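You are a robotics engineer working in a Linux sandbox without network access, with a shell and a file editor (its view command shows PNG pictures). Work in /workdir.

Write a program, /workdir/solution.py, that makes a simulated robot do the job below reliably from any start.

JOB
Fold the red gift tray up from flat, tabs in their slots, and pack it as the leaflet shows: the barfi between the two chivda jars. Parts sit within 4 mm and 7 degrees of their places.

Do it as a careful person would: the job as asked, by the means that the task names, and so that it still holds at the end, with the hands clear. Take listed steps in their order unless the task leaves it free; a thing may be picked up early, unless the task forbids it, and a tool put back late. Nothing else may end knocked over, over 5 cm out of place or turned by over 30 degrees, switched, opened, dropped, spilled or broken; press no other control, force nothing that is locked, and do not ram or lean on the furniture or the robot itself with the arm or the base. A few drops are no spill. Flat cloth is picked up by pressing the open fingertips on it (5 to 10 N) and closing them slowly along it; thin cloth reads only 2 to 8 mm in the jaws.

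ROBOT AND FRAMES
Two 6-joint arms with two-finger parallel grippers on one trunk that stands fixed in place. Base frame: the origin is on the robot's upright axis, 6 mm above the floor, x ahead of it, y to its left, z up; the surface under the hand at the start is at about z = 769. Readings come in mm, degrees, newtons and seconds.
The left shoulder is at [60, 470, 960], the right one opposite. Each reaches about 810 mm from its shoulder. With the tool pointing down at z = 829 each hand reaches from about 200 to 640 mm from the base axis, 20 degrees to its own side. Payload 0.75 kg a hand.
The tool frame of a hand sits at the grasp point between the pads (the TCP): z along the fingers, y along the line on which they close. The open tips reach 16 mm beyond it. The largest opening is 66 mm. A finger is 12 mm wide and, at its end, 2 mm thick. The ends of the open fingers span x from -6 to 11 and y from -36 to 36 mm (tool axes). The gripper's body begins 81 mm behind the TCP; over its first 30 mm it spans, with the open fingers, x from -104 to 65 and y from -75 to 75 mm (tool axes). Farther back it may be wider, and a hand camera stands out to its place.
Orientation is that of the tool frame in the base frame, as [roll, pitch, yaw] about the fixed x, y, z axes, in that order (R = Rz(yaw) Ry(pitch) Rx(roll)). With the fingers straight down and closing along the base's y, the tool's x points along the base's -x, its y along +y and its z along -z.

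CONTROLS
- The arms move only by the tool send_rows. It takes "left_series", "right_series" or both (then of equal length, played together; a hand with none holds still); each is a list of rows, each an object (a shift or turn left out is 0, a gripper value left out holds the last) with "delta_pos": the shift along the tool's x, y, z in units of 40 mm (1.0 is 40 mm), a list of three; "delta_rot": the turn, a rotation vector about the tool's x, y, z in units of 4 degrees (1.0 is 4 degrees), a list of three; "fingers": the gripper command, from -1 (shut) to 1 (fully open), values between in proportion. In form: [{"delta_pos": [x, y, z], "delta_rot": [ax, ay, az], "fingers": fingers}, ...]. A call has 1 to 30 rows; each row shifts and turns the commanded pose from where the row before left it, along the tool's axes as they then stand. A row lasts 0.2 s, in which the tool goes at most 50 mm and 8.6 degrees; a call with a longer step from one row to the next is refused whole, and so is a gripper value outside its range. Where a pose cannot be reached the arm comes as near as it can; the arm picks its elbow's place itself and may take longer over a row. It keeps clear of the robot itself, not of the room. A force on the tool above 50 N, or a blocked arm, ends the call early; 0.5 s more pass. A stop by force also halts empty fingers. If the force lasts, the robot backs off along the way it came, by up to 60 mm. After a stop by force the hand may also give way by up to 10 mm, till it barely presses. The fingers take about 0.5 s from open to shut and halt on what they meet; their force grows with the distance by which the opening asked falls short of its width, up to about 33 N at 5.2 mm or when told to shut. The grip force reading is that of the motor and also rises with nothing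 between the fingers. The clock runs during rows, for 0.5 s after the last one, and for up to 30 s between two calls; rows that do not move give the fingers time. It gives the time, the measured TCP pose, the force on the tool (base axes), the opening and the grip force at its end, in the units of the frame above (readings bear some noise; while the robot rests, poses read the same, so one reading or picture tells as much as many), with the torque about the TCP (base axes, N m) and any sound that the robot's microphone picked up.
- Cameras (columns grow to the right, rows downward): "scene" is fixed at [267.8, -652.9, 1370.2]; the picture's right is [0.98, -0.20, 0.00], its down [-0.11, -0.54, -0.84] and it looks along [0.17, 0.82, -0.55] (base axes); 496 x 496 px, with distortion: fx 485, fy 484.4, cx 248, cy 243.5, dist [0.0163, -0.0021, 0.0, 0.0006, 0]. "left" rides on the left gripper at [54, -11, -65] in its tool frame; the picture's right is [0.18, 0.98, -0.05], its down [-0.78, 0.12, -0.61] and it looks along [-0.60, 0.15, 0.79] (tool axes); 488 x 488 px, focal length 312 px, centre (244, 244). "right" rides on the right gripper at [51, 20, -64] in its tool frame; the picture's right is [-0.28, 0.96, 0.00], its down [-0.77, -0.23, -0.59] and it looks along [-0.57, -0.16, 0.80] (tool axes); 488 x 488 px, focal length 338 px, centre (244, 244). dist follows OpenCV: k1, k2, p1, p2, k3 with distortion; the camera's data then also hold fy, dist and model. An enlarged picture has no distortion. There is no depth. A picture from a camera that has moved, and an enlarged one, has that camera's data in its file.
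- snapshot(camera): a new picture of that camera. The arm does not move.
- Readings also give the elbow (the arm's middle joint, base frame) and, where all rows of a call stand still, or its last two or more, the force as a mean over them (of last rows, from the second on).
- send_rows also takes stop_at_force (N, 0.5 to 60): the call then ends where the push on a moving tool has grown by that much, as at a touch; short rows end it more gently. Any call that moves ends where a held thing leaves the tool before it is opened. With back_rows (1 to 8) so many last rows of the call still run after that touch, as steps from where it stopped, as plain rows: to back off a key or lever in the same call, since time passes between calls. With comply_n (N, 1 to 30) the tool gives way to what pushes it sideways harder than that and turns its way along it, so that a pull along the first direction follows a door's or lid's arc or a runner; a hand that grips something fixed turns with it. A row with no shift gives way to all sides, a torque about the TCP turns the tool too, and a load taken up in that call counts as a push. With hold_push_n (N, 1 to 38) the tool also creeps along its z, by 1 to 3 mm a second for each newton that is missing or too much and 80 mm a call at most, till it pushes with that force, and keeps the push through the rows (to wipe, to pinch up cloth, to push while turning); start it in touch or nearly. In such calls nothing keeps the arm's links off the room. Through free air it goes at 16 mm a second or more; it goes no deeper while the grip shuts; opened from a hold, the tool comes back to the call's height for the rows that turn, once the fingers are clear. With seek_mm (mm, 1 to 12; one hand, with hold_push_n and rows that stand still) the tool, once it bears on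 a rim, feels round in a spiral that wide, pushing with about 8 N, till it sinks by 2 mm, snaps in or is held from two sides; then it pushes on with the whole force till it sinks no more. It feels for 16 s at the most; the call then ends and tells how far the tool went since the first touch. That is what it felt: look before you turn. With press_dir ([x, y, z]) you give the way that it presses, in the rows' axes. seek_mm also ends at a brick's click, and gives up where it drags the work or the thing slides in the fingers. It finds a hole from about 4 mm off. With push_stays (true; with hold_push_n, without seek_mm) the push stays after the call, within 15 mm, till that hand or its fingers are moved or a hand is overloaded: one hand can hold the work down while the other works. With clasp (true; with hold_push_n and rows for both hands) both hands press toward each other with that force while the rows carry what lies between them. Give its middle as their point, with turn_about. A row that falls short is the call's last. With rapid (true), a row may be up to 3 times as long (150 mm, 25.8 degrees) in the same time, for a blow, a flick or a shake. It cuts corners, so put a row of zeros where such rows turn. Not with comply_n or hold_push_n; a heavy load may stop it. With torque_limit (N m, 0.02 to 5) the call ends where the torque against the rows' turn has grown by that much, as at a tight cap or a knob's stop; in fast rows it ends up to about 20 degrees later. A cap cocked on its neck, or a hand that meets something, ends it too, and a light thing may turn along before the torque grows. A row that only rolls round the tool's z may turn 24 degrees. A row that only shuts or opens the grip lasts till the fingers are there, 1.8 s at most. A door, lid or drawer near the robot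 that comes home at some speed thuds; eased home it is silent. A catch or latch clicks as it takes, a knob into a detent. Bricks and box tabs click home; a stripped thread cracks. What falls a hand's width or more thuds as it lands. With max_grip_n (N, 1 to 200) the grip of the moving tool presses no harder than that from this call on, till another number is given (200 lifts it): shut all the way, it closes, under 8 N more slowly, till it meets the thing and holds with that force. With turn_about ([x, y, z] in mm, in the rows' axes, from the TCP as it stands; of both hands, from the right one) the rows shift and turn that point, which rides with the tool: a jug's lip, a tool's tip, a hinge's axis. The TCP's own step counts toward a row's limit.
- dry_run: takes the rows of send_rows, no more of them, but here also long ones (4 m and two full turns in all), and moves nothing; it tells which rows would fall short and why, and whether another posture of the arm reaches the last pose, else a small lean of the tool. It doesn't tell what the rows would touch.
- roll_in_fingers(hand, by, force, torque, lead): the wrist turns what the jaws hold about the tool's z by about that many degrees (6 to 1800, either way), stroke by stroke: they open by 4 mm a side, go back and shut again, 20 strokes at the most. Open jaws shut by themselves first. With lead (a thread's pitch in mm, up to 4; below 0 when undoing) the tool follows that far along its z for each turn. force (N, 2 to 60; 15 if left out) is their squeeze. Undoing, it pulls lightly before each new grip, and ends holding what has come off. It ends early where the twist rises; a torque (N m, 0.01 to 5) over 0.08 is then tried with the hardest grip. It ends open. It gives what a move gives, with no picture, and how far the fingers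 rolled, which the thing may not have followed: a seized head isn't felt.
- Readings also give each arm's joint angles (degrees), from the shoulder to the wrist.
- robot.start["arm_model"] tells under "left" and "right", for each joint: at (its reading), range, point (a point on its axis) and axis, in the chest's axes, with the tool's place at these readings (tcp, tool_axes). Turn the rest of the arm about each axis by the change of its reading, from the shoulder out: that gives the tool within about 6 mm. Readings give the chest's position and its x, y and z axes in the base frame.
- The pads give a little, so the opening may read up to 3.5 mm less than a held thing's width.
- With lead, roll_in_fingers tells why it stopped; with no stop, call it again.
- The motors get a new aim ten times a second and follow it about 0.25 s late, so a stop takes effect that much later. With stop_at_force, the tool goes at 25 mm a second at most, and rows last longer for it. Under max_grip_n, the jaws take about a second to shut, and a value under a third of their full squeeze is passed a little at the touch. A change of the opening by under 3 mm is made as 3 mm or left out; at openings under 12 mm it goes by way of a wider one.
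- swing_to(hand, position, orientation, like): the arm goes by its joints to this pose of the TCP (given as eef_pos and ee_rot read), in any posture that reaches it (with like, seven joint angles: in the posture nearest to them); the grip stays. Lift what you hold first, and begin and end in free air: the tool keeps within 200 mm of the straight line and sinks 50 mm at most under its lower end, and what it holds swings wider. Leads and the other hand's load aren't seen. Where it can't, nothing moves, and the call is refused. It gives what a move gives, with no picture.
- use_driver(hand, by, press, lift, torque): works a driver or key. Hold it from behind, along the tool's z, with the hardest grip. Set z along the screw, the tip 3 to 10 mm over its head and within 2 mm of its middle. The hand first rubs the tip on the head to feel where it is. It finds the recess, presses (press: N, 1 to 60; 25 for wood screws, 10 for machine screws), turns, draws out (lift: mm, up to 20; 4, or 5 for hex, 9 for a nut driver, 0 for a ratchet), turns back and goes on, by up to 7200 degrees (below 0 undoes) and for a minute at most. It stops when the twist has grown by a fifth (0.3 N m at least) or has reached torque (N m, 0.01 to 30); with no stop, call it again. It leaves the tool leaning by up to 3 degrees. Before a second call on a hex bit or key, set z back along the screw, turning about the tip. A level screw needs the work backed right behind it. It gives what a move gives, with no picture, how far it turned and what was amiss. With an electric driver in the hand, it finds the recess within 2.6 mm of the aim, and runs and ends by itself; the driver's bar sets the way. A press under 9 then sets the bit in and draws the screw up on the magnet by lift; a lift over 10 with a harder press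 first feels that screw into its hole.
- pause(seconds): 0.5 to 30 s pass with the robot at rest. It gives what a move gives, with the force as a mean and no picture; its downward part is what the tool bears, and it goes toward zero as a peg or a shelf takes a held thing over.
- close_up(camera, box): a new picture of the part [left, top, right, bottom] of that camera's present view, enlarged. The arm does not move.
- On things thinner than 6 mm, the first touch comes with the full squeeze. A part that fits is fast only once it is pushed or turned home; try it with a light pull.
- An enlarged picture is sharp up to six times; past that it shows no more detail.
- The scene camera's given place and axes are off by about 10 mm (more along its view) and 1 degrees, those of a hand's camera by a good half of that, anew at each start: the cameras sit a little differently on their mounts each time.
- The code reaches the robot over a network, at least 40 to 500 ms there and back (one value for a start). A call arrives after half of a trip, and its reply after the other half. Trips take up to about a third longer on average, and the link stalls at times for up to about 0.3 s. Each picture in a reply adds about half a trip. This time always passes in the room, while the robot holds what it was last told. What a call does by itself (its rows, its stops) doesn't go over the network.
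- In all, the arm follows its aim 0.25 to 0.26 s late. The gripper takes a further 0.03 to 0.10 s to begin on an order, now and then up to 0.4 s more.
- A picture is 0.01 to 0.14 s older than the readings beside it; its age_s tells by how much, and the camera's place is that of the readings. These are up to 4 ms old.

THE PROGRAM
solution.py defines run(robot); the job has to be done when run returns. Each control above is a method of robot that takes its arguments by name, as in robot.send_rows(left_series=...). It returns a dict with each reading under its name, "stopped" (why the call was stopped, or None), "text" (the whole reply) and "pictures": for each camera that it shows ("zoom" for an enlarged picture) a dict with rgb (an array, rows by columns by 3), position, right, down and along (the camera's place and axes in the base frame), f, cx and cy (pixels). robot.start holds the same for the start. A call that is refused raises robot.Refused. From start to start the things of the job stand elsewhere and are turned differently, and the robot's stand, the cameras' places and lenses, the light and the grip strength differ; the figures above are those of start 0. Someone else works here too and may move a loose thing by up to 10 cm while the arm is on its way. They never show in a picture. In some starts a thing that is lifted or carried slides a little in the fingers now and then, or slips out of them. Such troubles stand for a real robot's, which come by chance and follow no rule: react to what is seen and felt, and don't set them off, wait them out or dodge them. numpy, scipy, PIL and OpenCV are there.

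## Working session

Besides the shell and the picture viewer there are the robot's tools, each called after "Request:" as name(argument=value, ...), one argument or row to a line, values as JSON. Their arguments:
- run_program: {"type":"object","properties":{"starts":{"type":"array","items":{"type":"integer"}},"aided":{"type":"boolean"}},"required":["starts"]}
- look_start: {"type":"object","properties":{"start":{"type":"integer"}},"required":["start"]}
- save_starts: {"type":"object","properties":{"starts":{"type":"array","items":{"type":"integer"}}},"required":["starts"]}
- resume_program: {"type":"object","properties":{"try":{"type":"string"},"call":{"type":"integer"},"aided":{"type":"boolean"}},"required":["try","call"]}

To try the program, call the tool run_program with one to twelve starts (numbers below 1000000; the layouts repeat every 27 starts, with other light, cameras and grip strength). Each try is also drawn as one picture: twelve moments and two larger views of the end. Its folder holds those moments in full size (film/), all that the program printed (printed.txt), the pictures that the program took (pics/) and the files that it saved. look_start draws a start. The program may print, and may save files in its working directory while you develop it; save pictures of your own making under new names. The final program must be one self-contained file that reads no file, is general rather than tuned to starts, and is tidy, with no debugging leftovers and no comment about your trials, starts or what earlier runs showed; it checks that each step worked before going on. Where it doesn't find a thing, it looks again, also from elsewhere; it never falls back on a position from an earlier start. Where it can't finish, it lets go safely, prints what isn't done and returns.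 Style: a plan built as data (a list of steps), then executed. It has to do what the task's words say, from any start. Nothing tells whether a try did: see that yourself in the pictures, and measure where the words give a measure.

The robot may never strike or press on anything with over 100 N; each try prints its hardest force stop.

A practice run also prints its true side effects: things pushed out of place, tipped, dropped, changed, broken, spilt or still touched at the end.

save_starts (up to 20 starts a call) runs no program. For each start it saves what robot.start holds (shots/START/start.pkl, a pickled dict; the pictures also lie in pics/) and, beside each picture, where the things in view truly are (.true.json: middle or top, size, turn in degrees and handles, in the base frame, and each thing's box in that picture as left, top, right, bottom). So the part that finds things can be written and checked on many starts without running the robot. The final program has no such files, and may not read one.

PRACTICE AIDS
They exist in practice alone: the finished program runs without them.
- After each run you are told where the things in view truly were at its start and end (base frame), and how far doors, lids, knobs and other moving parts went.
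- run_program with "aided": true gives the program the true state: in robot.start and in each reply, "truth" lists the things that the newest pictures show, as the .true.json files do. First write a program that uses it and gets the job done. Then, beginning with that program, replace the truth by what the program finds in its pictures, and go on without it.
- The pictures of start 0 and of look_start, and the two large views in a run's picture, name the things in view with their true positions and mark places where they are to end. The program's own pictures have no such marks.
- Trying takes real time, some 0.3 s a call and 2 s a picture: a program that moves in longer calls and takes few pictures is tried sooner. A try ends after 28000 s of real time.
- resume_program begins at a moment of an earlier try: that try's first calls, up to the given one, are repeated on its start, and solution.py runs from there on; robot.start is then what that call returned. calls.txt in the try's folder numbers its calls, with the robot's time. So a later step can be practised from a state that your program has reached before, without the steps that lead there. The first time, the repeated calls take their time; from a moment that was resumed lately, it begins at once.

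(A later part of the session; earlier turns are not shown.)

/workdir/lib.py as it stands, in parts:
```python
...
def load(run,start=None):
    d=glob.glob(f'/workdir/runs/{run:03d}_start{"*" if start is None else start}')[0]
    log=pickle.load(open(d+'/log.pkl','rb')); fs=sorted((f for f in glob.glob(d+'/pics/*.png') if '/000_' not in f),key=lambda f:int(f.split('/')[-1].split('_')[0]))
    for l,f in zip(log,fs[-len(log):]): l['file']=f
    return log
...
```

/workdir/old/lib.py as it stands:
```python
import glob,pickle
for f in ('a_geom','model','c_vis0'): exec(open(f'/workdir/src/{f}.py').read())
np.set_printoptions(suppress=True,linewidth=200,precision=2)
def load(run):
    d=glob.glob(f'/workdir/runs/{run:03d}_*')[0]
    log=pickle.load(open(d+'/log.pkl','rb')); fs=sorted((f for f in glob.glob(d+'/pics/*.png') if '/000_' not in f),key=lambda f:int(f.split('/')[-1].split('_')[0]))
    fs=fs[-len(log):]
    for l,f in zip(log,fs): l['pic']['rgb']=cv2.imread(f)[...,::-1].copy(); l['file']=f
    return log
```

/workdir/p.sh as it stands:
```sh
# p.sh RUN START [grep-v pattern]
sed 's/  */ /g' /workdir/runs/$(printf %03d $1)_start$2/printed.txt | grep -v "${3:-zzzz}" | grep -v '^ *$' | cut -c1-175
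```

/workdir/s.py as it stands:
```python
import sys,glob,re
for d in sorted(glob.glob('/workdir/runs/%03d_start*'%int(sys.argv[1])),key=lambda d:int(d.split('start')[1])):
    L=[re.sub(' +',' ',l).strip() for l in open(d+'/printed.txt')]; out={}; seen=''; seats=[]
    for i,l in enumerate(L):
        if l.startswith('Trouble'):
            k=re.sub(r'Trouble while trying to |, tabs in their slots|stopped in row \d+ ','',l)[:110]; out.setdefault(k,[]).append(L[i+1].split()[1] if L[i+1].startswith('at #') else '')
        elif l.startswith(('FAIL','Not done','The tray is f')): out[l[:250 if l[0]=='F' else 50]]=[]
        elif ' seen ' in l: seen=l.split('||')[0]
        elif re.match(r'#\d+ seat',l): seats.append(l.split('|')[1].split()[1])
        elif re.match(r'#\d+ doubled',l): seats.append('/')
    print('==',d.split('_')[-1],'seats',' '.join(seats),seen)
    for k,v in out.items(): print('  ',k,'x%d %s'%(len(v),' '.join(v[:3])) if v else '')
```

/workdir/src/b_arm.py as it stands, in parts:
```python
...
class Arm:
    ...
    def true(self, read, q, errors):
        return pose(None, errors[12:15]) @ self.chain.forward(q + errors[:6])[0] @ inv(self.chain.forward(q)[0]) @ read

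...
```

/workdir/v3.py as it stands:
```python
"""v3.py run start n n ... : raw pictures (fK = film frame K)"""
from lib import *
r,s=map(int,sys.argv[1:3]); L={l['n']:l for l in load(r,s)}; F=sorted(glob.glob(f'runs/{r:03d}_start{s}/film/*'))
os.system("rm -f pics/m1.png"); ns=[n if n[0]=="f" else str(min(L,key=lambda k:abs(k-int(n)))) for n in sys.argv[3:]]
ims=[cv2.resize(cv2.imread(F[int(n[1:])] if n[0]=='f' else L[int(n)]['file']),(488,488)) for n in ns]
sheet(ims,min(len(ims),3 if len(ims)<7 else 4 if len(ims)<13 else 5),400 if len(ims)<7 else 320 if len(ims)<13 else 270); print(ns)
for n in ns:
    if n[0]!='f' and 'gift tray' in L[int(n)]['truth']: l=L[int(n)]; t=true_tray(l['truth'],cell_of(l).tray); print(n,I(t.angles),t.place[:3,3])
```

Request:
run_program(
  starts=[36,37,38,39,40,41],
  aided=true,
)

```text
start 36: the program ran to its end; ended at 812 s after 481 calls; force stops 0; side effects: none; picture: runs/092_start36/film.png
truly, at the start (base frame, mm): gift tray middle [536.0, 257.0, 791.0], turned -90.0 degrees; barfi pack middle [571.0, -112.0, 816.0], turned 95.0 degrees; chivda jar middle [398.0, -152.0, 826.0], turned 54.0 degrees; chivda jar middle [492.0, -140.0, 826.0], turned -45.0 degrees; snack board middle [476.0, -141.0, 795.0], turned -74.0 degrees; gift tray right front ear middle [436.0, 122.0, 791.0], turned to 0.0 degrees (shut 90.0, open 0.0); gift tray front wall middle [435.0, 258.0, 791.0], turned to 0.0 degrees (shut 90.0, open 0.0); gift tray right outer wall middle [535.0, 117.0, 791.0], turned to 0.0 degrees (shut 90.0, open 0.0); gift tray right wall top middle [535.0, 83.0, 791.0], turned to 0.0 degrees (shut 90.0, open 0.0); gift tray right inner wall middle [535.0, 48.0, 791.0], turned to 0.0 degrees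 (shut 90.0, open 0.0); gift tray left front ear middle [437.0, 394.0, 791.0], turned to 0.0 degrees (shut 90.0, open 0.0); gift tray right back ear middle [635.0, 121.0, 791.0], turned to 0.0 degrees (shut 90.0, open 0.0); gift tray back wall middle [636.0, 257.0, 791.0], turned to 0.0 degrees (shut 90.0, open 0.0); gift tray left outer wall middle [536.0, 397.0, 791.0], turned to 0.0 degrees (shut 90.0, open 0.0); kitchen roll middle [710.0, -314.0, 905.0], turned -81.0 degrees; gift tray left wall top middle [536.0, 432.0, 791.0], turned to 0.0 degrees (shut 90.0, open 0.0)
truly, at the end (base frame, mm): gift tray middle [456.0, 237.0, 791.0], turned 114.0 degrees; barfi pack middle [558.0, -128.0, 845.0], turned 143.0 degrees; chivda jar middle [398.0, -152.0, 826.0], turned 54.0 degrees; chivda jar middle [496.0, -147.0, 826.0], turned -57.0 degrees; gift tray right wall top middle [413.0, 333.0, 854.0], turned to 93.7 degrees (shut 90.0, open 0.0); gift tray back wall middle [392.0, 209.0, 823.0], turned to 89.5 degrees (shut 90.0, open 0.0); gift tray right outer wall middle [412.0, 336.0, 823.0], turned to 89.6 degrees (shut 90.0, open 0.0); gift tray right inner wall middle [414.0, 330.0, 823.0], turned to 85.6 degrees (shut 90.0, open 0.0); gift tray right front ear middle [448.0, 349.0, 822.0], turned to 89.6 degrees (shut 90.0, open 0.0); gift tray left back ear middle [464.0, 125.0, 822.0], turned to 89.6 degrees (shut 90.0, open 0.0); gift tray left wall top middle [498.0, 141.0, 854.0], turned to 94.8 degrees (shut 90.0, open 0.0); gift tray front wall middle [519.0, 265.0, 823.0], turned to 89.1 degrees (shut 90.0, open 0.0); gift tray left inner wall middle [497.0, 144.0, 823.0], turned to 84.8 degrees (shut 90.0, open 0.0); gift tray left outer wall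 middle [500.0, 138.0, 823.0], turned to 89.6 degrees (shut 90.0, open 0.0); snack board middle [476.0, -141.0, 795.0], turned -74.0 degrees; gift tray left front ear middle [533.0, 157.0, 822.0], turned to 89.6 degrees (shut 90.0, open 0.0)
truly, parts that move: gift tray right front ear turns from 90 (shut) to 0 (open) degrees: 0 at the start, -20.2 to 133.4 on the way, 89.6 at the end; gift tray front wall turns from 90 (shut) to 0 (open) degrees: 0 at the start, 0 to 144.3 on the way, 89.1 at the end; gift tray right outer wall turns from 90 (shut) to 0 (open) degrees: 0 at the start, -0.3 to 90.5 on the way, 89.6 at the end; gift tray right wall top turns from 90 (shut) to 0 (open) degrees: 0 at the start, -0.5 to 95.1 on the way, 93.7 at the end; gift tray right inner wall turns from 90 (shut) to 0 (open) degrees: 0 at the start, -0.1 to 137.3 on the way, 85.6 at the end; gift tray left front ear turns from 90 (shut) to 0 (open) degrees: 0 at the start, -20.2 to 132.7 on the way, 89.6 at the end; gift tray right back ear turns from 90 (shut) to 0 (open) degrees: 0 at the start, -11.1 to 125.7 on the way, 89.6 at the end; gift tray back wall turns from 90 (shut) to 0 (open) degrees: 0 at the start, 0 to 141.3 on the way, 89.5 at the end

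start 37: the program ran to its end; ended at 856 s after 522 calls; force stops 0; side effects: none; picture: runs/092_start37/film.png
truly, at the start (base frame, mm): gift tray middle [350.0, 280.0, 736.0], turned -85.0 degrees; barfi pack middle [477.0, -129.0, 761.0], turned 75.0 degrees; chivda jar middle [313.0, -127.0, 770.0], turned 35.0 degrees; chivda jar middle [383.0, -149.0, 770.0], turned -172.0 degrees; gift tray right outer wall middle [361.0, 140.0, 736.0], turned to 0.0 degrees (shut 90.0, open 0.0); gift tray right wall top middle [364.0, 105.0, 736.0], turned to 0.0 degrees (shut 90.0, open 0.0); gift tray right back ear middle [460.0, 152.0, 736.0], turned to 0.0 degrees (shut 90.0, open 0.0); gift tray right inner wall middle [367.0, 71.0, 736.0], turned to 0.0 degrees (shut 90.0, open 0.0); gift tray right front ear middle [262.0, 136.0, 736.0], turned to 0.0 degrees (shut 90.0, open 0.0); gift tray back wall middle [450.0, 288.0, 736.0], turned to 0.0 degrees (shut 90.0, open 0.0); snack board middle [385.0, -134.0, 740.0], turned -92.0 degrees; gift tray front wall middle [249.0, 271.0, 736.0], turned to 0.0 degrees (shut 90.0, open 0.0); gift tray leaflet middle [668.0, 246.0, 859.0], turned -91.0 degrees; gift tray left outer wall middle [338.0, 419.0, 736.0], turned to 0.0 degrees (shut 90.0, open 0.0); gift tray left back ear middle [438.0, 423.0, 736.0], turned to 0.0 degrees (shut 90.0, open 0.0); gift tray left front ear middle [240.0, 407.0, 736.0], turned to 0.0 degrees (shut 90.0, open 0.0)
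truly, at the end (base frame, mm): gift tray middle [321.0, 293.0, 736.0], turned 75.0 degrees; barfi pack middle [319.0, 293.0, 754.0], turned -15.0 degrees; chivda jar middle [335.0, 352.0, 763.0], turned 41.0 degrees; chivda jar middle [305.0, 236.0, 763.0], turned -165.0 degrees; gift tray left wall top middle [294.0, 191.0, 799.0], turned to 94.8 degrees (shut 90.0, open 0.0); gift tray left outer wall middle [293.0, 188.0, 768.0], turned to 89.6 degrees (shut 90.0, open 0.0); gift tray left inner wall middle [295.0, 195.0, 768.0], turned to 84.8 degrees (shut 90.0, open 0.0); gift tray back wall middle [253.0, 311.0, 768.0], turned to 89.0 degrees (shut 90.0, open 0.0); gift tray left front ear middle [331.0, 182.0, 767.0], turned to 89.6 degrees (shut 90.0, open 0.0); gift tray front wall middle [388.0, 275.0, 768.0], turned to 89.0 degrees (shut 90.0, open 0.0); gift tray right wall top middle [347.0, 395.0, 799.0], turned to 93.7 degrees (shut 90.0, open 0.0); gift tray right back ear middle [310.0, 405.0, 767.0], turned to 89.6 degrees (shut 90.0, open 0.0); snack board middle [385.0, -134.0, 740.0], turned -92.0 degrees; gift tray right inner wall middle [346.0, 391.0, 768.0], turned to 85.6 degrees (shut 90.0, open 0.0); gift tray right outer wall middle [348.0, 398.0, 768.0], turned to 89.6 degrees (shut 90.0, open 0.0); gift tray right front ear middle [385.0, 385.0, 767.0], turned to 89.6 degrees (shut 90.0, open 0.0)
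truly, parts that move: gift tray right outer wall turns from 90 (shut) to 0 (open) degrees: 0 at the start, -0.1 to 90.5 on the way, 89.6 at the end; gift tray right wall top turns from 90 (shut) to 0 (open) degrees: 0 at the start, -0.2 to 95.1 on the way, 93.7 at the end; gift tray right back ear turns from 90 (shut) to 0 (open) degrees: 0 at the start, -19.2 to 132.8 on the way, 89.6 at the end; gift tray right inner wall turns from 90 (shut) to 0 (open) degrees: 0 at the start, 0 to 133.6 on the way, 85.6 at the end; gift tray right front ear turns from 90 (shut) to 0 (open) degrees: 0 at the start, -20.3 to 133.3 on the way, 89.6 at the end; gift tray back wall turns from 90 (shut) to 0 (open) degrees: 0 at the start, 0 to 145.3 on the way, 89 at the end; gift tray front wall turns from 90 (shut) to 0 (open) degrees: 0 at the start, 0 to 144.2 on the way, 89 at the end; gift tray left outer wall turns from 90 (shut) to 0 (open) degrees: 0 at the start, -0.1 to 91.6 on the way, 89.6 at the end

start 38: the program ran to its end; ended at 1140 s after 607 calls; force stops 0; side effects: none; picture: runs/092_start38/film.png
truly, at the start (base frame, mm): gift tray middle [406.0, 152.0, 753.0], turned -93.0 degrees; barfi pack middle [543.0, -216.0, 777.0], turned -152.0 degrees; chivda jar middle [364.0, -210.0, 787.0], turned 124.0 degrees; chivda jar middle [440.0, -227.0, 787.0], turned -78.0 degrees; gift tray right front ear middle [301.0, 21.0, 753.0], turned to 0.0 degrees (shut 90.0, open 0.0); gift tray front wall middle [305.0, 157.0, 753.0], turned to 0.0 degrees (shut 90.0, open 0.0); gift tray right outer wall middle [400.0, 13.0, 753.0], turned to 0.0 degrees (shut 90.0, open 0.0); gift tray right wall top middle [398.0, -22.0, 753.0],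 turned to 0.0 degrees (shut 90.0, open 0.0); snack board middle [441.0, -240.0, 757.0], turned -86.0 degrees; gift tray right inner wall middle [397.0, -57.0, 753.0], turned to 0.0 degrees (shut 90.0, open 0.0); gift tray right back ear middle [499.0, 12.0, 753.0], turned to 0.0 degrees (shut 90.0, open 0.0); gift tray back wall middle [506.0, 148.0, 753.0], turned to 0.0 degrees (shut 90.0, open 0.0); gift tray left front ear middle [313.0, 293.0, 753.0], turned to 0.0 degrees (shut 90.0, open 0.0); gift tray left outer wall middle [412.0, 292.0, 753.0], turned to 0.0 degrees (shut 90.0, open 0.0); gift tray left wall top middle [414.0, 327.0, 753.0], turned to 0.0 degrees (shut 90.0, open 0.0); gift tray left back ear middle [511.0, 284.0, 753.0], turned to 0.0 degrees (shut 90.0, open 0.0)
truly, at the end (base frame, mm): gift tray middle [349.0, 13.0, 753.0], turned 34.0 degrees; barfi pack middle [348.0, 13.0, 771.0], turned -56.0 degrees; chivda jar middle [399.0, 49.0, 780.0], turned 81.0 degrees; chivda jar middle [299.0, -22.0, 780.0], turned -92.0 degrees; gift tray right back ear middle [414.0, 104.0, 784.0], turned to 89.6 degrees (shut 90.0, open 0.0); gift tray back wall middle [310.0, 70.0, 785.0], turned to 89.4 degrees (shut 90.0, open 0.0); gift tray right wall top middle [436.0, 73.0, 816.0], turned to 93.6 degrees (shut 90.0, open 0.0); gift tray right outer wall middle [438.0, 74.0, 785.0], turned to 89.6 degrees (shut 90.0, open 0.0); gift tray right inner wall middle [433.0, 70.0, 785.0], turned to 85.8 degrees (shut 90.0, open 0.0); snack board middle [441.0, -240.0, 757.0], turned -86.0 degrees
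truly, parts that move: gift tray right front ear turns from 90 (shut) to 0 (open) degrees: 0 at the start, -19.8 to 133.4 on the way, 89.6 at the end; gift tray front wall turns from 90 (shut) to 0 (open) degrees: 0 at the start, 0 to 145.8 on the way, 89.1 at the end; gift tray right outer wall turns from 90 (shut) to 0 (open) degrees: 0 at the start, -0.4 to 90.5 on the way, 89.6 at the end; gift tray right wall top turns from 90 (shut) to 0 (open) degrees: 0 at the start, -1.4 to 95.1 on the way, 93.6 at the end; gift tray right inner wall turns from 90 (shut) to 0 (open) degrees: 0 at the start, 0 to 139.6 on the way, 85.8 at the end; gift tray right back ear turns from 90 (shut) to 0 (open) degrees: 0 at the start, -11.3 to 126.2 on the way, 89.6 at the end; gift tray back wall turns from 90 (shut) to 0 (open) degrees: 0 at the start, 0 to 142.2 on the way, 89.4 at the end; gift tray left front ear turns from 90 (shut) to 0 (open) degrees: 0 at the start, -19.8 to 133.6 on the way, 89.6 at the end

start 39: the program ran to its end; ended at 1027 s after 557 calls; force stops 0; side effects: none; picture: runs/092_start39/film.png
truly, at the start (base frame, mm): gift tray middle [523.0, 208.0, 794.0], turned -72.0 degrees; barfi pack middle [663.0, -115.0, 818.0], turned -134.0 degrees; chivda jar middle [460.0, -116.0, 828.0], turned 102.0 degrees; chivda jar middle [566.0, -144.0, 828.0], turned -145.0 degrees; gift tray front wall middle [428.0, 176.0, 794.0], turned to 0.0 degrees (shut 90.0, open 0.0); gift tray right front ear middle [472.0, 47.0, 794.0], turned to 0.0 degrees (shut 90.0, open 0.0); snack board middle [558.0, -133.0, 797.0], turned -89.0 degrees; gift tray left front ear middle [386.0, 305.0, 794.0], turned to 0.0 degrees (shut 90.0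, open 0.0); gift tray right inner wall middle [590.0, 9.0, 794.0], turned to 0.0 degrees (shut 90.0, open 0.0); gift tray right wall top middle [579.0, 42.0, 794.0], turned to 0.0 degrees (shut 90.0, open 0.0); gift tray right outer wall middle [568.0, 75.0, 794.0], turned to 0.0 degrees (shut 90.0, open 0.0); gift tray left outer wall middle [479.0, 340.0, 794.0], turned to 0.0 degrees (shut 90.0, open 0.0); gift tray left wall top middle [468.0, 373.0, 794.0], turned to 0.0 degrees (shut 90.0, open 0.0)
truly, at the end (base frame, mm): gift tray middle [418.0, 246.0, 794.0], turned 84.0 degrees; barfi pack middle [418.0, 245.0, 811.0], turned 174.0 degrees; chivda jar middle [423.0, 307.0, 821.0], turned 90.0 degrees; chivda jar middle [411.0, 186.0, 821.0], turned -153.0 degrees; gift tray back wall middle [349.0, 253.0, 825.0], turned to 89.4 degrees (shut 90.0, open 0.0); gift tray right wall top middle [430.0, 350.0, 856.0], turned to 93.7 degrees (shut 90.0, open 0.0); gift tray right outer wall middle [430.0, 353.0, 825.0], turned to 89.6 degrees (shut 90.0, open 0.0); gift tray right inner wall middle [430.0, 346.0, 825.0], turned to 85.7 degrees (shut 90.0, open 0.0); gift tray left wall top middle [407.0, 141.0, 856.0], turned to 94.8 degrees (shut 90.0, open 0.0); gift tray left inner wall middle [407.0, 145.0, 825.0], turned to 84.5 degrees (shut 90.0, open 0.0); gift tray left outer wall middle [406.0, 138.0, 825.0], turned to 89.6 degrees (shut 90.0, open 0.0)
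truly, parts that move: gift tray front wall turns from 90 (shut) to 0 (open) degrees: 0 at the start, 0 to 144.5 on the way, 90.2 at the end; gift tray right front ear turns from 90 (shut) to 0 (open) degrees: 0 at the start, -21.7 to 166.4 on the way, 89.6 at the end; gift tray left front ear turns from 90 (shut) to 0 (open) degrees: 0 at the start, -21.7 to 133.1 on the way, 89.6 at the end; gift tray right inner wall turns from 90 (shut) to 0 (open) degrees: 0 at the start, -0.1 to 137.8 on the way, 85.7 at the end; gift tray right wall top turns from 90 (shut) to 0 (open) degrees: 0 at the start, -0.4 to 95 on the way, 93.7 at the end; gift tray right outer wall turns from 90 (shut) to 0 (open) degrees: 0 at the start, -0.1 to 90.5 on the way, 89.6 at the end; gift tray left outer wall turns from 90 (shut) to 0 (open) degrees: 0 at the start, -0.1 to 91.8 on the way, 89.6 at the end; gift tray left wall top turns from 90 (shut) to 0 (open) degrees: 0 at the start, -0.5 to 95.1 on the way, 94.8 at the end

start 40: the program ran to its end; ended at 948 s after 557 calls; force stops 0; side effects: none; picture: runs/092_start40/film.png
truly, at the start (base frame, mm): gift tray middle [478.0, 247.0, 732.0], turned -103.0 degrees; barfi pack middle [477.0, -123.0, 757.0], turned -20.0 degrees; chivda jar middle [311.0, -110.0, 767.0], turned 45.0 degrees; chivda jar middle [385.0, -140.0, 767.0], turned 164.0 degrees; gift tray left outer wall middle [508.0, 384.0, 732.0], turned to 0.0 degrees (shut 90.0, open 0.0); gift tray front wall middle [379.0, 269.0, 732.0], turned to 0.0 degrees (shut 90.0, open 0.0); gift tray back wall middle [576.0, 225.0, 732.0], turned to 0.0 degrees (shut 90.0, open 0.0); gift tray left front ear middle [410.0, 401.0, 732.0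], turned to 0.0 degrees (shut 90.0, open 0.0); gift tray left wall top middle [516.0, 418.0, 732.0], turned to 0.0 degrees (shut 90.0, open 0.0); gift tray left back ear middle [604.0, 358.0, 732.0], turned to 0.0 degrees (shut 90.0, open 0.0); snack board middle [397.0, -136.0, 736.0], turned -92.0 degrees; gift tray left inner wall middle [523.0, 451.0, 732.0], turned to 0.0 degrees (shut 90.0, open 0.0); gift tray right outer wall middle [447.0, 110.0, 732.0], turned to 0.0 degrees (shut 90.0, open 0.0); gift tray right front ear middle [351.0, 136.0, 732.0], turned to 0.0 degrees (shut 90.0, open 0.0); gift tray right back ear middle [545.0, 93.0, 732.0], turned to 0.0 degrees (shut 90.0, open 0.0); gift tray right wall top middle [440.0, 76.0, 732.0], turned to 0.0 degrees (shut 90.0, open 0.0)
truly, at the end (base frame, mm): gift tray middle [376.0, 211.0, 732.0], turned 105.0 degrees; barfi pack middle [376.0, 211.0, 750.0], turned 15.0 degrees; chivda jar middle [359.0, 270.0, 759.0], turned 59.0 degrees; chivda jar middle [390.0, 152.0, 759.0], turned 161.0 degrees; gift tray right wall top middle [349.0, 312.0, 795.0], turned to 93.8 degrees (shut 90.0, open 0.0); gift tray right outer wall middle [348.0, 316.0, 764.0], turned to 89.6 degrees (shut 90.0, open 0.0); gift tray right inner wall middle [350.0, 309.0, 764.0], turned to 85.6 degrees (shut 90.0, open 0.0); gift tray back wall middle [309.0, 193.0, 764.0], turned to 89.5 degrees (shut 90.0, open 0.0); gift tray front wall middle [443.0, 228.0, 764.0], turned to 89.3 degrees (shut 90.0, open 0.0); gift tray left wall top middle [403.0, 109.0, 795.0], turned to 94.1 degrees (shut 90.0, open 0.0); snack board middle [397.0, -136.0, 736.0], turned -92.0 degrees; gift tray left inner wall middle [402.0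, 113.0, 764.0], turned to 85.3 degrees (shut 90.0, open 0.0); gift tray left back ear middle [366.0, 99.0, 763.0], turned to 89.6 degrees (shut 90.0, open 0.0); gift tray left outer wall middle [403.0, 106.0, 764.0], turned to 89.6 degrees (shut 90.0, open 0.0)
truly, parts that move: gift tray left outer wall turns from 90 (shut) to 0 (open) degrees: 0 at the start, -0.6 to 95.4 on the way, 89.6 at the end; gift tray front wall turns from 90 (shut) to 0 (open) degrees: 0 at the start, 0 to 147.6 on the way, 89.3 at the end; gift tray back wall turns from 90 (shut) to 0 (open) degrees: 0 at the start, 0 to 137.9 on the way, 89.5 at the end; gift tray left front ear turns from 90 (shut) to 0 (open) degrees: 0 at the start, -29.1 to 139.7 on the way, 89.6 at the end; gift tray left wall top turns from 90 (shut) to 0 (open) degrees: 0 at the start, -0.9 to 95.1 on the way, 94.1 at the end; gift tray left back ear turns from 90 (shut) to 0 (open) degrees: 0 at the start, -9.5 to 133.6 on the way, 89.6 at the end; gift tray left inner wall turns from 90 (shut) to 0 (open) degrees: 0 at the start, 0 to 123.2 on the way, 85.3 at the end; gift tray right outer wall turns from 90 (shut) to 0 (open) degrees: 0 at the start, -0.1 to 90.5 on the way, 89.6 at the end

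start 41: the program ran to its end; ended at 928 s after 521 calls; force stops 1, the hardest at 68 N; side effects: paper roll tipped; paper roll on the floor; paper roll was pushed out of place; picture: runs/092_start41/film.png
truly, at the start (base frame, mm): gift tray middle [508.0, 221.0, 774.0], turned -77.0 degrees; barfi pack middle [641.0, -188.0, 799.0], turned 82.0 degrees; chivda jar middle [456.0, -132.0, 809.0], turned 121.0 degrees; chivda jar middle [553.0, -167.0, 809.0], turned -53.0 degrees; gift tray front wall middle [410.0, 198.0, 774.0], turned to 0.0 degrees (shut 90.0, open 0.0); gift tray right front ear middle [442.0, 65.0, 774.0], turned to 0.0 degrees (shut 90.0, open 0.0); gift tray left front ear middle [380.0, 330.0, 774.0], turned to 0.0 degrees (shut 90.0, open 0.0); gift tray right outer wall middle [540.0, 84.0, 774.0], turned to 0.0 degrees (shut 90.0, open 0.0); gift tray left outer wall middle [475.0, 357.0, 774.0], turned to 0.0 degrees (shut 90.0, open 0.0); gift tray right wall top middle [548.0, 50.0, 774.0], turned to 0.0 degrees (shut 90.0, open 0.0); gift tray left wall top middle [467.0, 391.0, 774.0], turned to 0.0 degrees (shut 90.0, open 0.0); gift tray right inner wall middle [556.0, 17.0, 774.0], turned to 0.0 degrees (shut 90.0, open 0.0); gift tray back wall middle [606.0, 244.0, 774.0], turned to 0.0 degrees (shut 90.0, open 0.0); snack board middle [547.0, -138.0, 778.0], turned -109.0 degrees; gift tray left inner wall middle [460.0, 424.0, 774.0], turned to 0.0 degrees (shut 90.0, open 0.0); gift tray right back ear middle [635.0, 111.0, 774.0], turned to 0.0 degrees (shut 90.0, open 0.0)
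truly, at the end (base frame, mm): gift tray middle [433.0, 225.0, 774.0], turned 123.0 degrees; barfi pack middle [433.0, 226.0, 792.0], turned 34.0 degrees; chivda jar middle [399.0, 277.0, 801.0], turned 120.0 degrees; chivda jar middle [467.0, 173.0, 801.0], turned -52.0 degrees; gift tray back wall middle [375.0, 187.0, 806.0], turned to 89.6 degrees (shut 90.0, open 0.0); gift tray right wall top middle [375.0, 313.0, 837.0], turned to 93.6 degrees (shut 90.0, open 0.0); gift tray right outer wall middle [373.0, 315.0, 806.0], turned to 89.6 degrees (shut 90.0, open 0.0); gift tray right inner wall middle [377.0, 309.0, 806.0], turned to 85.7 degrees (shut 90.0, open 0.0); gift tray left back ear middle [459.0, 116.0, 805.0], turned to 89.6 degrees (shut 90.0, open 0.0); gift tray left wall top middle [491.0, 137.0, 837.0], turned to 93.8 degrees (shut 90.0, open 0.0); gift tray left inner wall middle [489.0, 140.0, 806.0], turned to 85.5 degrees (shut 90.0, open 0.0); gift tray left outer wall middle [493.0, 134.0, 806.0], turned to 89.6 degrees (shut 90.0, open 0.0); gift tray front wall middle [491.0, 263.0, 806.0], turned to 89.2 degrees (shut 90.0, open 0.0); snack board middle [547.0, -138.0, 778.0], turned -109.0 degrees
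truly, parts that move: gift tray front wall turns from 90 (shut) to 0 (open) degrees: 0 at the start, 0 to 143.5 on the way, 89.2 at the end; gift tray right front ear turns from 90 (shut) to 0 (open) degrees: 0 at the start, -18.2 to 132.5 on the way, 89.6 at the end; gift tray left front ear turns from 90 (shut) to 0 (open) degrees: 0 at the start, -18.2 to 133.4 on the way, 89.6 at the end; gift tray right outer wall turns from 90 (shut) to 0 (open) degrees: 0 at the start, -0.1 to 90.5 on the way, 89.6 at the end; gift tray left outer wall turns from 90 (shut) to 0 (open) degrees: 0 at the start, -0.1 to 91.7 on the way, 89.6 at the end; gift tray right wall top turns from 90 (shut) to 0 (open) degrees: 0 at the start, -0.4 to 95.1 on the way, 93.6 at the end; gift tray left wall top turns from 90 (shut) to 0 (open) degrees: 0 at the start, -0.4 to 95.1 on the way, 93.8 at the end; gift tray right inner wall turns from 90 (shut) to 0 (open) degrees: 0 at the start, 0 to 135.4 on the way, 85.7 at the end
```

```bash
cd /workdir; python3 s.py 92; grep -h ' pin ' runs/092*/printed.txt
```

```text
== start36 seats / 92 95 / 95 95 #479 t808 seen j 503 -152 10 (e 1.9 -4.9) 
   put the barfi in the middle: something is in the barfi's way. x1 #452
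   Not done: put the barfi in the middle; put a jar o 
== start37 seats / 83 95 / 85 95 #521 t854 seen b in -0.7 1.8 y89.6 (e -0.2 -0.1) | j in -59.2 0.3 (e -0.0 -0.4) | j in 61.0 1.3 (e 0.4 -0.4) 
   The tray is folded and packed. 
== start38 seats / 90 95 / 95 95 #606 t1136 seen b in -0.6 -0.3 y89.6 (e 0.2 -0.9) | j in 61.2 1.5 (e -0.4 -0.4) | j in -60.4 -0.7 (e 0.6 0.3) 
   close the other end: the right hand was stopped: right hand out of reach, approached as far as the arm can. x4 #308 #321 #335
   The tray is folded and packed. 
== start39 seats / 88 95 / 95 95 #556 t1024 seen b in -0.1 -0.2 y90.4 (e 0.9 -0.1) | j in -60.3 0.4 (e 0.2 -0.3) | j in 61.7 1.4 (e 0.5 -0.1) 
   The tray is folded and packed. 
== start40 seats / 94 95 / 95 95 #556 t946 seen b in 0.5 0.2 y90.7 (e 0.5 0.2) | j in 61.8 0.5 (e 0.4 -0.6) | j in -60.0 1.2 (e 0.6 -0.5) 
   The tray is folded and packed. 
== start41 seats / 93 95 / 95 95 #520 t925 seen b in 0.8 -0.4 y90.7 (e -0.0 0.1) | j in 61.5 -0.0 (e -0.7 -0.2) | j in -61.8 -0.0 (e 0.3 0.2) 
   put the barfi in the middle: the right hand was stopped: stopped (right hand): the force on the tool passed it x1 #387
   The tray is folded and packed. 
   pin -2.8 -2.7 4.0 63.2 1.5 -> -2.7 3.8 59.7 1.9 8.3
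   pin -2.8 -3.4 4.1 62.3 1.1 -> -3.3 4.1 59.7 1.6 8.2
   pin -2.0 -1.1 4.3 64.6 1.7 -> -1.1 4.3 60.6 1.7 7.9
   pin -2.0 -1.7 4.1 64.0 1.7 -> -1.8 4.2 56.0 1.8 8.5
   pin -2.0 -1.4 4.1 64.6 1.6 -> -1.2 4.0 53.3 1.6 1.9
   pin -2.2 -1.2 4.1 64.1 1.5 -> -1.4 4.1 60.5 1.4 8.2
   pin -2.8 -2.0 4.4 63.8 2.0 -> -2.1 4.2 59.2 2.1 8.9
   pin -2.8 -2.1 4.4 63.7 1.9 -> -2.0 4.3 59.8 2.4 8.5
   pin -2.1 -1.6 3.4 64.2 0.8 -> -1.4 3.3 60.7 0.9 8.8
   pin -2.1 -2.3 3.4 63.5 0.6 -> -2.3 3.5 60.9 0.7 8.5
   pin -2.8 -3.2 2.2 62.9 -0.6 -> -2.9 2.5 59.6 0.1 9.2
   pin -2.8 -2.4 2.5 63.3 -0.2 -> -2.2 2.6 59.7 0.6 9.2
   pin -2.1 -0.9 2.4 64.8 -0.1 -> -1.0 2.2 60.1 0.1 9.4
   pin -2.1 -2.6 2.3 63.1 -0.3 -> -2.4 2.3 60.8 -0.2 9.3
   pin -2.2 -1.5 2.4 64.5 -0.2 -> -1.5 2.4 57.6 -0.0 10.3
   pin -2.8 -4.0 2.7 61.5 0.0 -> -4.5 2.7 59.7 0.6 9.5
   pin -2.8 -2.2 3.0 63.8 0.3 -> -2.3 2.8 58.9 0.6 7.9
   pin -2.3 -1.4 2.4 64.4 -0.1 -> -1.1 2.3 60.3 -0.1 8.9
   pin -2.4 -2.7 2.3 63.0 -0.2 -> -2.7 2.2 58.0 -0.3 9.6
   pin -2.1 -2.1 2.5 63.8 -0.1 -> -1.5 2.3 60.7 -0.1 8.0
   pin -2.8 -5.6 3.0 60.3 0.4 -> -5.9 3.3 59.2 1.4 8.8
   pin -2.8 -2.4 2.8 63.5 0.6 -> -2.0 2.7 59.8 1.1 9.1
   pin -2.0 -1.3 2.8 64.6 0.1 -> -1.0 2.8 60.8 0.5 8.9
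   pin -2.0 -1.4 2.9 64.5 0.2 -> -1.2 2.8 57.3 0.3 9.6
   pin -2.1 -2.2 2.7 63.6 -0.0 -> -2.1 2.7 55.3 0.2 13.5
   pin -2.0 -1.9 2.8 63.7 0.3 -> -1.9 2.7 60.5 0.8 7.8
   pin -2.0 -0.5 2.8 64.7 0.7 -> -0.8 3.0 57.3 0.9 9.7
   pin -2.8 -2.9 3.8 62.4 1.1 -> -3.0 4.0 60.0 1.6 9.5
   pin -2.8 -2.0 3.7 63.6 1.2 -> -2.0 3.6 59.1 1.3 8.9
   pin -2.1 -1.4 3.7 64.7 0.9 -> -1.1 3.8 60.4 1.2 9.6
   pin -2.0 -1.5 3.6 64.1 1.0 -> -1.5 3.5 60.1 1.0 8.8
```

```bash
cd /workdir; sh p.sh 92 36 | tail -48 | head -40; python3 v3.py 92 36 f0 436 440 442 457 f11
```

```text
 lost barfi
> put the barfi in the middle
#423 t729 seen b 575 -121 10 y94.5 (e 0.4 -0.3) | j 402 -160 10 (e -1.5 -0.6) | j 496 -150 10 (e -2.1 0.1) || 83b 78j 78j
> put the barfi in the middle
#425 t732 seen b 579 -117 10 y94.5 (e 2.7 -5.9) || 87b 52- 57- 47- 45- 45- 50- 39- 42- 40- 41-
#427 t734 seen || 41b 56- 55- 53- 48- 50- 43- 46- 46- 40- 40- 38- 40- 37- 34- 33-
 lost barfi
> put the barfi in the middle
#430 t738 seen b 575 -121 10 y94.5 (e 0.3 -0.3) | j 402 -160 10 (e -1.5 -0.6) | j 496 -151 10 (e -2.5 0.3) || 83b 79j 78j
> put the barfi in the middle
#432 t742 seen b 579 -116 10 y94.5 (e 3.0 -6.1) || 87b 52- 48- 47- 36- 33- 32-
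#434 t743 seen || 43b 51- 52- 53- 48- 49- 43- 44- 40- 46- 38- 40- 35- 38- 44-
 lost barfi
> put the barfi in the middle
#437 t748 seen b 575 -121 10 y94.5 (e 0.4 -0.3) | j 402 -160 10 (e -1.5 -0.6) | j 496 -150 10 (e -2.1 0.1) || 83b 78j 78j
> put the barfi in the middle
#439 t751 seen b 580 -118 10 y94.2 (e 1.5 -6.2) | j 497 -144 10 (e 2.9 -3.3) || 88b 69j
#441 t753 seen b 580 -118 10 y94.2 (e 1.2 -6.0) || 85b
 #446 r set_down tips -385.1 60.7 98.0 / -399.6 18.9 90.3 err -1.5 -0.2 0.5 F -2 -14 -5 w 44.9 5.1
 #447 r set_down tips -146.1 199.1 95.1 / -182.7 174.3 87.1 err -0.9 2.0 -2.5 F 5 -10 -7 w 44.9 5.4
 #450 r set_down tips -145.2 201.1 92.5 / -181.6 176.1 84.4 err 0.1 3.7 -5.1 F 0 0 -8 w 44.9 4.7
 #451 r set_down tips -386.2 62.3 95.8 / -401.1 20.7 87.7 err -2.3 0.6 -1.9 F 1 20 -2 w 44.9 5.3
Trouble while trying to put the barfi in the middle: something is in the barfi's way.
 at #452 [('pack', 1821), ('set_aside', 1751), ('carry', 1723)]
 #454 r let_go tips -376.2 70.7 86.0 / -397.2 9.2 74.3 err -0.2 -0.0 -1.5 F 0 0 -5 w 66.0 0.1
#460 t783 look at 463 229 113 | 90 90 90 90 90 90 90 90 90 90 90 90 | ex 98 2 || err -0.2 0.3 0.0 0.2 | 90 89 90 90 90 90 90 94 86 90 95 85
#460 t783 seen || 
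> put the barfi in the middle
#462 t786 seen b 566 -176 10 y97.9 (e -37.0 11.7) | j 402 -160 10 (e -1.3 -0.4) | j 500 -157 10 (e -1.6 0.1) || 82b 79j 75j
> put the barfi in the middle
#464 t789 seen j 503 -151 10 (e 2.1 -5.0) || 24b 82j 40-
 lost barfi
> put the barfi in the middle
#467 t792 seen b 566 -176 10 y98.1 (e -37.3 11.8) | j 402 -160 10 (e -1.3 -0.4) | j 500 -157 10 (e -2.0 0.3) || 82b 79j 76j
> put the barfi in the middle
#469 t795 seen || 12b
 lost barfi
> put the barfi in the middle
#472 t799 seen b 566 -177 10 y97.9 (e -38.3 12.0) | j 402 -160 10 (e -1.3 -0.4) | j 500 -157 10 (e -2.0 0.3) || 82b 79j 75j
> put the barfi in the middle
['f0', '437', '439', '441', '457', 'f11']
437 90 89 90 90 90 90 90 94 86 90 95 85 [456.  237.  789.5]
439 90 89 90 90 90 90 90 94 86 90 95 85 [456.  237.  789.5]
441 90 89 90 90 90 90 90 94 86 90 95 85 [456.  237.  789.5]
457 90 89 90 90 90 90 90 94 86 90 95 85 [456.  237.  789.5]
```

View /workdir/pics/m1.png

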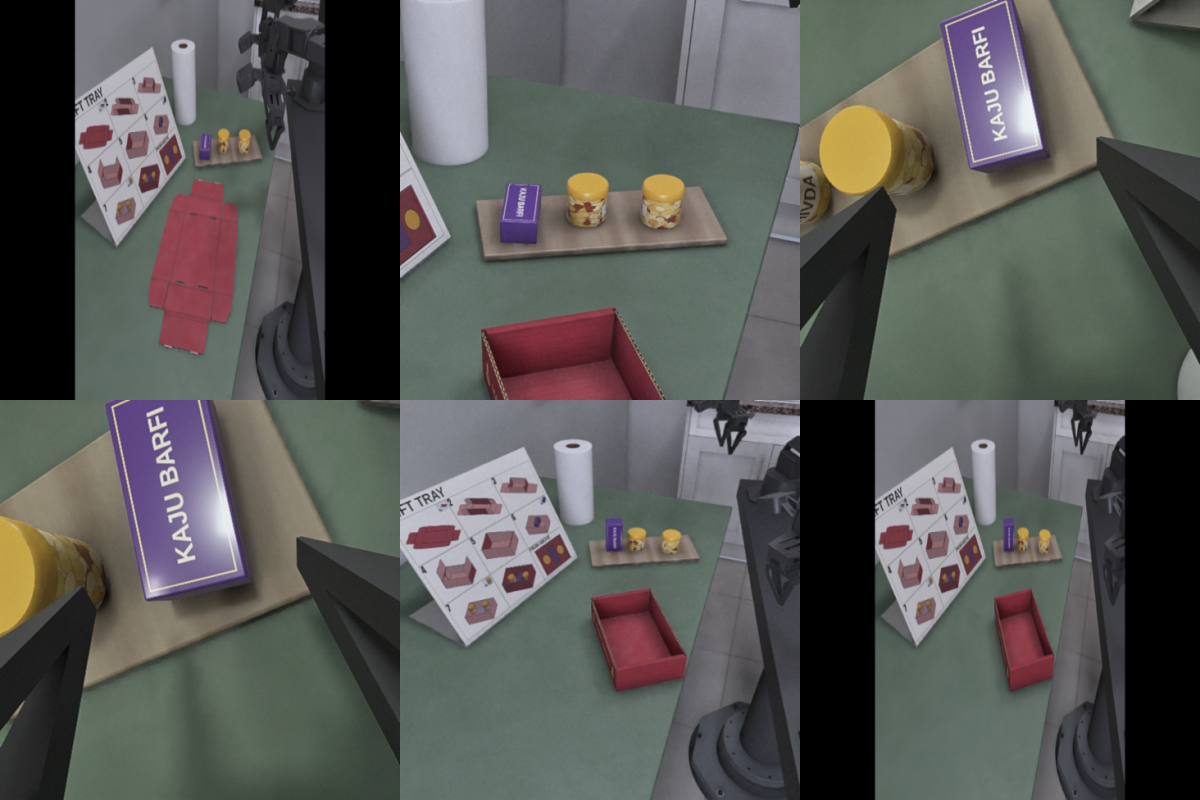

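```bash
cd /workdir && sh p.sh 92 41 'set_down\|settle' | sed -n '/put the barfi/,$p' | head -22; sh p.sh 90 28 'set_down\|settle' | grep -B6 -A6 'Trouble.*barfi' | cut -c1-250; sh p.sh 92 38 | grep -B3 -A2 'Trouble' | head -30; python3 v3.py 92 41 3 384 386 390 397 f11
```

```text
> put the barfi in the middle
#385 t721 seen b 640 -192 10 y80.9 (e 2.7 2.0) | j 553 -173 10 (e 0.5 2.1) | j 457 -137 10 (e 0.6 0.6) || 93b 79j 80j
> put the barfi in the middle
 STOPPED stopped (right hand): the force on the tool passed its limit at 68 N (the readings are from after the stop); the commanded pose is now the measured one
Trouble while trying to put the barfi in the middle: the right hand was stopped: stopped (right hand): the force on the tool passed its limit at 68 N (the readings are from af
 at #387 [('pack', 1821), ('set_aside', 1751), ('carry', 1718), ('close_in', 1669), ('swing', 320)]
#393 t731 look at 436 220 123 | 90 90 90 90 90 90 90 90 90 90 90 90 | ex 98 2 || err -0.2 -0.6 0.0 0.1 | 90 89 90 90 90 90 90 94 86 90 95 85
#393 t731 seen || 
> put the barfi in the middle
#396 t736 seen b 641 -191 10 y81.1 (e 3.6 -0.3) || 94b 47- 35- 39- 39-
 HEARD thud
#398 t738 seen b 641 -191 10 y81.1 (e 3.7 -0.7) || 91b 54- 44- 35-
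> put the barfi in the middle
#416 t766 seen b 371 12 0 y56.7 (e 1.6 0.8) || 80b
#418 t768 seen b 371 12 0 y56.7 (e 1.8 0.6) || 88b
#439 t803 look at 436 220 123 | 90 90 90 90 90 90 90 90 90 90 90 90 | ex 98 2 || err 0.1 -0.6 0.0 0.1 | 90 89 90 90 90 90 90 94 86 90 94 86
#439 t803 seen b in 1.0 -0.5 y90.5 (e 0.1 0.0) || 81b
> put a jar on one side
#443 t810 seen j 457 -136 10 (e 1.6 -0.5) || 26b 88j
#445 t811 seen j 457 -135 10 (e 1.6 -0.8) || 19b 89j
> put a jar on one side
#460 t835 seen j 372 14 0 (e 0.4 0.4) | j 551 -174 10 (e 1.0 3.4) || 93j 79j
> put the barfi in the middle
#396 t693 seen b 543 -45 10 y123.2 (e 2.4 1.6) | j 450 -60 10 (e 0.5 1.8) | j 375 -52 10 (e -0.4 1.2) || 83b 80j 77j
> put the barfi in the middle
#399 t697 seen b 545 -44 10 y123.1 (e 2.6 -0.5) || 96b
#401 t699 seen b 545 -45 10 y123.1 (e 2.5 -0.1) || 97b 43- 40- 40- 39- 36-
 STOPPED stopped in row 4 (right hand): the held thing left the tool; the commanded pose is now the measured one
Trouble while trying to put the barfi in the middle: the right hand was stopped: stopped in row 4 (right hand): the held thing left the tool; the commanded pose is now the mea
 #408 r let_go tips -206.9 18.7 107.8 / -208.4 59.5 92.5 err 2.2 -2.8 4.9 F 3 -16 -2 w 43.6 0.1
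#415 t719 look at 444 183 116 | 90 90 90 90 90 90 90 90 90 90 90 90 | ex 99 2 || err 0.3 0.4 0.0 -0.3 | 90 89 90 90 90 90 90 94 86 90 94 85
#415 t719 seen || 24b
> put the barfi in the middle
#417 t722 seen b 535 -40 10 y121.5 (e 1.7 0.0) | j 450 -60 10 (e 0.9 0.9) | j 375 -52 10 (e 0.4 0.0) || 85b 80j 77j
> put the barfi in the middle
#302 t596 look at 353 150 61 | 88 89 0 -6 90 90 0 0 20 90 90 90 | ex 99 1 99 2 || err 0.2 0.1 0.0 -0.8 | 88 89 0 -6 90 90 0 0 22 90 94 86
> hold the tray down
 glance 0.98 0.01 0.3 0.0
Trouble while trying to close the other end, tabs in their slots: the right hand was stopped: right hand out of reach, approached as far as the arm can.
 at #308 [('hold_down', 1140), ('go', 341)]
 #309 r let_go tips -98.9 -29.1 68.2 / -99.9 36.4 68.0 err -1.9 4.6 -0.7 F 7 2 21 w 65.5 0.1
#316 t617 look at 343 127 65 | 88 89 0 -6 90 90 0 0 21 90 90 90 | ex 98 2 88 3 86 3 98 2 91 3 77 11 58 21 || err 0.8 -0.5 0.0 -0.6 | 88 89 0 -6 90 90 0 0 22 90 95 85
> hold the tray down
 glance 0.98 0.01 0.2 0.0
Trouble while trying to close the other end, tabs in their slots: the right hand was stopped: right hand out of reach, approached as far as the arm can.
 at #321 [('hold_down', 1136), ('go', 341)]
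 #322 r let_go tips -98.7 -29.5 69.2 / -99.5 36.0 68.9 err -1.3 5.8 -0.2 F 8 3 13 w 65.5 0.0
#329 t638 look at 336 115 66 | 88 90 0 -6 90 90 0 0 22 90 90 90 | ex 99 1 89 3 86 3 98 1 91 3 78 11 57 21 || err 1.2 -0.3 0.0 0.0 | 88 89 0 -6 90 90 0 0 21 90 95 85
> hold the tray down
 glance 0.99 0.01 0.2 0.0
Trouble while trying to close the other end, tabs in their slots: the right hand was stopped: right hand out of reach, approached as far as the arm can.
 at #335 [('hold_down', 1140), ('go', 341)]
 #336 r let_go tips -100.1 -29.0 67.5 / -101.2 35.8 67.2 err -0.8 1.9 -1.0 F 3 2 24 w 64.8 0.1
#343 t661 look at 329 93 66 | 88 89 0 -5 90 90 -1 0 22 90 90 90 | ex 98 1 89 3 85 3 98 2 91 3 77 11 58 21 || err 1.0 0.7 0.0 -0.9 | 88 89 0 -6 90 90 0 -1 20 90 95 85
> hold the tray down
 glance 0.99 0.01 0.2 0.0
Trouble while trying to close the other end, tabs in their slots: the right hand was stopped: right hand out of reach, approached as far as the arm can.
 at #348 [('hold_down', 1136), ('go', 341)]
 #349 r let_go tips -99.0 -27.1 67.8 / -100.3 37.9 67.6 err -1.3 4.9 -1.2 F 8 3 22 w 65.1 0.2
['3', '383', '385', '390', '396', 'f11']Traceback (most recent call last):
  File "/workdir/v3.py", line 8, in <module>
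    if n[0]!='f' and 'gift tray' in L[int(n)]['truth']: l=L[int(n)]; t=true_tray(l['truth'],cell_of(l).tray); print(n,I(t.angles),t.place[:3,3])
                                                                       ~~~~~~~~~^^^^^^^^^^^^^^^^^^^^^^^^^^^^
  File "/workdir/lib.py", line 39, in true_tray
    return T if T.place[:3,0]@like.place[:3,0]>0 else T.reversed()
                              ^^^^^^^^^^
AttributeError: 'NoneType' object has no attribute 'place'
```

View /workdir/pics/m1.png

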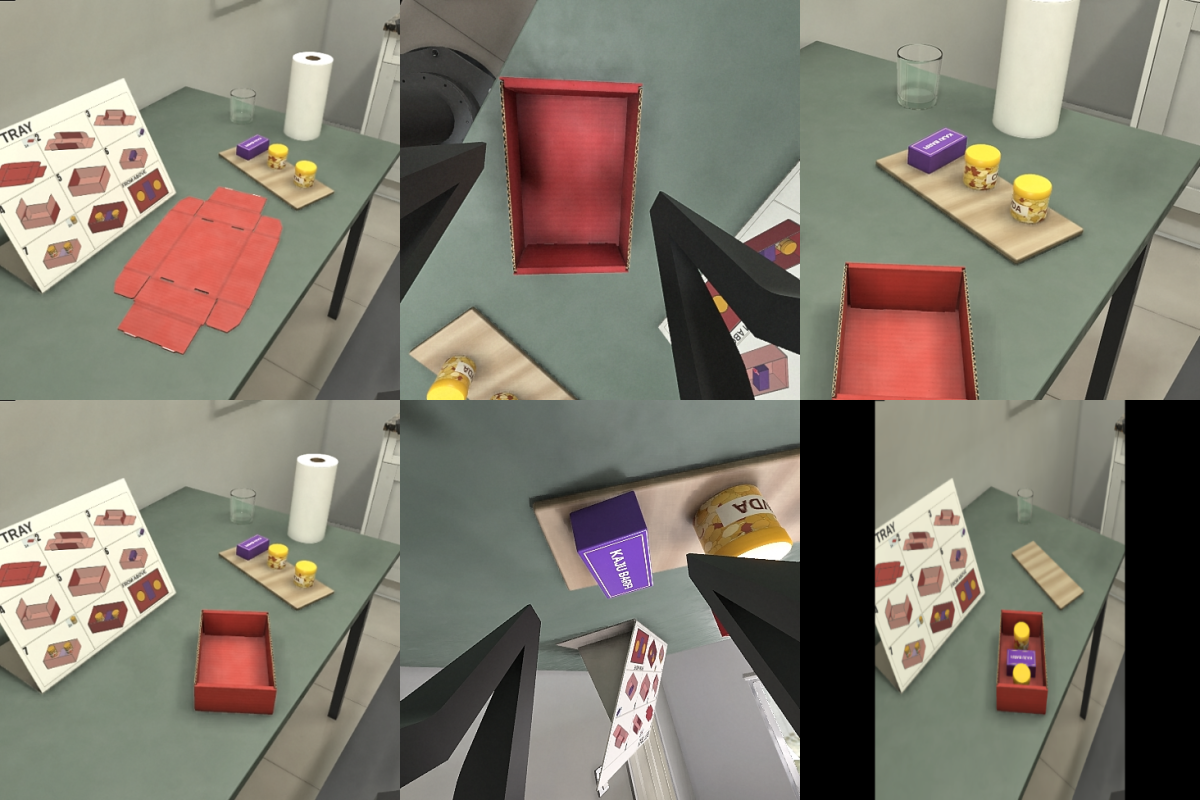

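```bash
cd /workdir && ls shots | sort -n | tr '\n' ' '; ls shots/14 shots/14/pics; python3 - <<'E'
import json,glob,os
for s in sorted(map(int,os.listdir('shots'))):
    T={}
    for f in glob.glob(f'shots/{s}/pics/*.true.json'):
        d=json.load(open(f)); d=d if isinstance(d,list) else d.get('things',d)
        for t in d: T[t['name']]=t
    if s==0: print([ (k,v) for k,v in T.items() if not k.startswith('gift')][:1])
    f=lambda t:'%d,%d'%tuple((t.get('centre') or t.get('top'))[:2])
    print(s,'b',f(T['barfi pack']) if 'barfi pack' in T else '-','L',f(T['gift tray leaflet']) if 'gift tray leaflet' in T else '-','|',' '.join('%s %s %s'%(k,f(t),'x'.join('%d'%v for v in t['size'])) for k,t in T.items() if not k.startswith(('gift','chivda','barfi','snack'))))
E
```

```text
0 1 2 3 4 5 6 7 8 9 10 11 12 13 14 15 16 17 18 19 20 21 22 23 24 25 26 27 28 54 55 shots/14:
pics
start.pkl

shots/14/pics:
000_left.json
000_left.png
000_left.true.json
000_right.json
000_right.png
000_right.true.json
000_scene.json
000_scene.png
000_scene.true.json
[('barfi pack', {'name': 'barfi pack', 'centre': [573.0, -141.0, 796.0], 'size': [90.0, 45.0, 32.0], 'yaw': 17.0, 'tilt': 0, 'foot_top_z': [780.0, 812.0]})]
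0 b 573,-141 L - | 
1 b 541,-59 L - | 
2 b 656,-256 L - | 
3 b 502,-153 L - | 
4 b 573,-138 L - | 
5 b 539,-169 L - | 
6 b 534,7 L - | 
7 b 606,-58 L - | 
8 b 691,-263 L - | 
9 b 571,-112 L - | kitchen roll 710,-314 112x112x230
10 b 477,-129 L - | 
11 b 543,-216 L - | 
12 b 664,-114 L - | 
13 b 477,-123 L 714,93 | 
14 b 641,-188 L - | kitchen roll 593,-403 112x112x230
15 b 569,-113 L - | kitchen roll 649,-371 112x112x230
16 b 534,-114 L - | 
17 b 560,-170 L - | 
18 b 447,-146 L - | press plunger 598,-332 43x43x187
19 b 575,-93 L - | 
20 b 545,-196 L - | 
21 b 616,-127 L - | 
22 b 582,-321 L - | kitchen roll 488,-573 112x112x230
23 b 550,-121 L - | 
24 b 557,-142 L - | kitchen roll 630,-404 112x112x230
25 b 509,-157 L - | 
26 b 560,-118 L - | press plunger 626,-366 45x45x165
27 b 573,-141 L - | 
28 b 541,-59 L - | 
54 b 573,-141 L - | 
55 b 541,-59 L - | 
```

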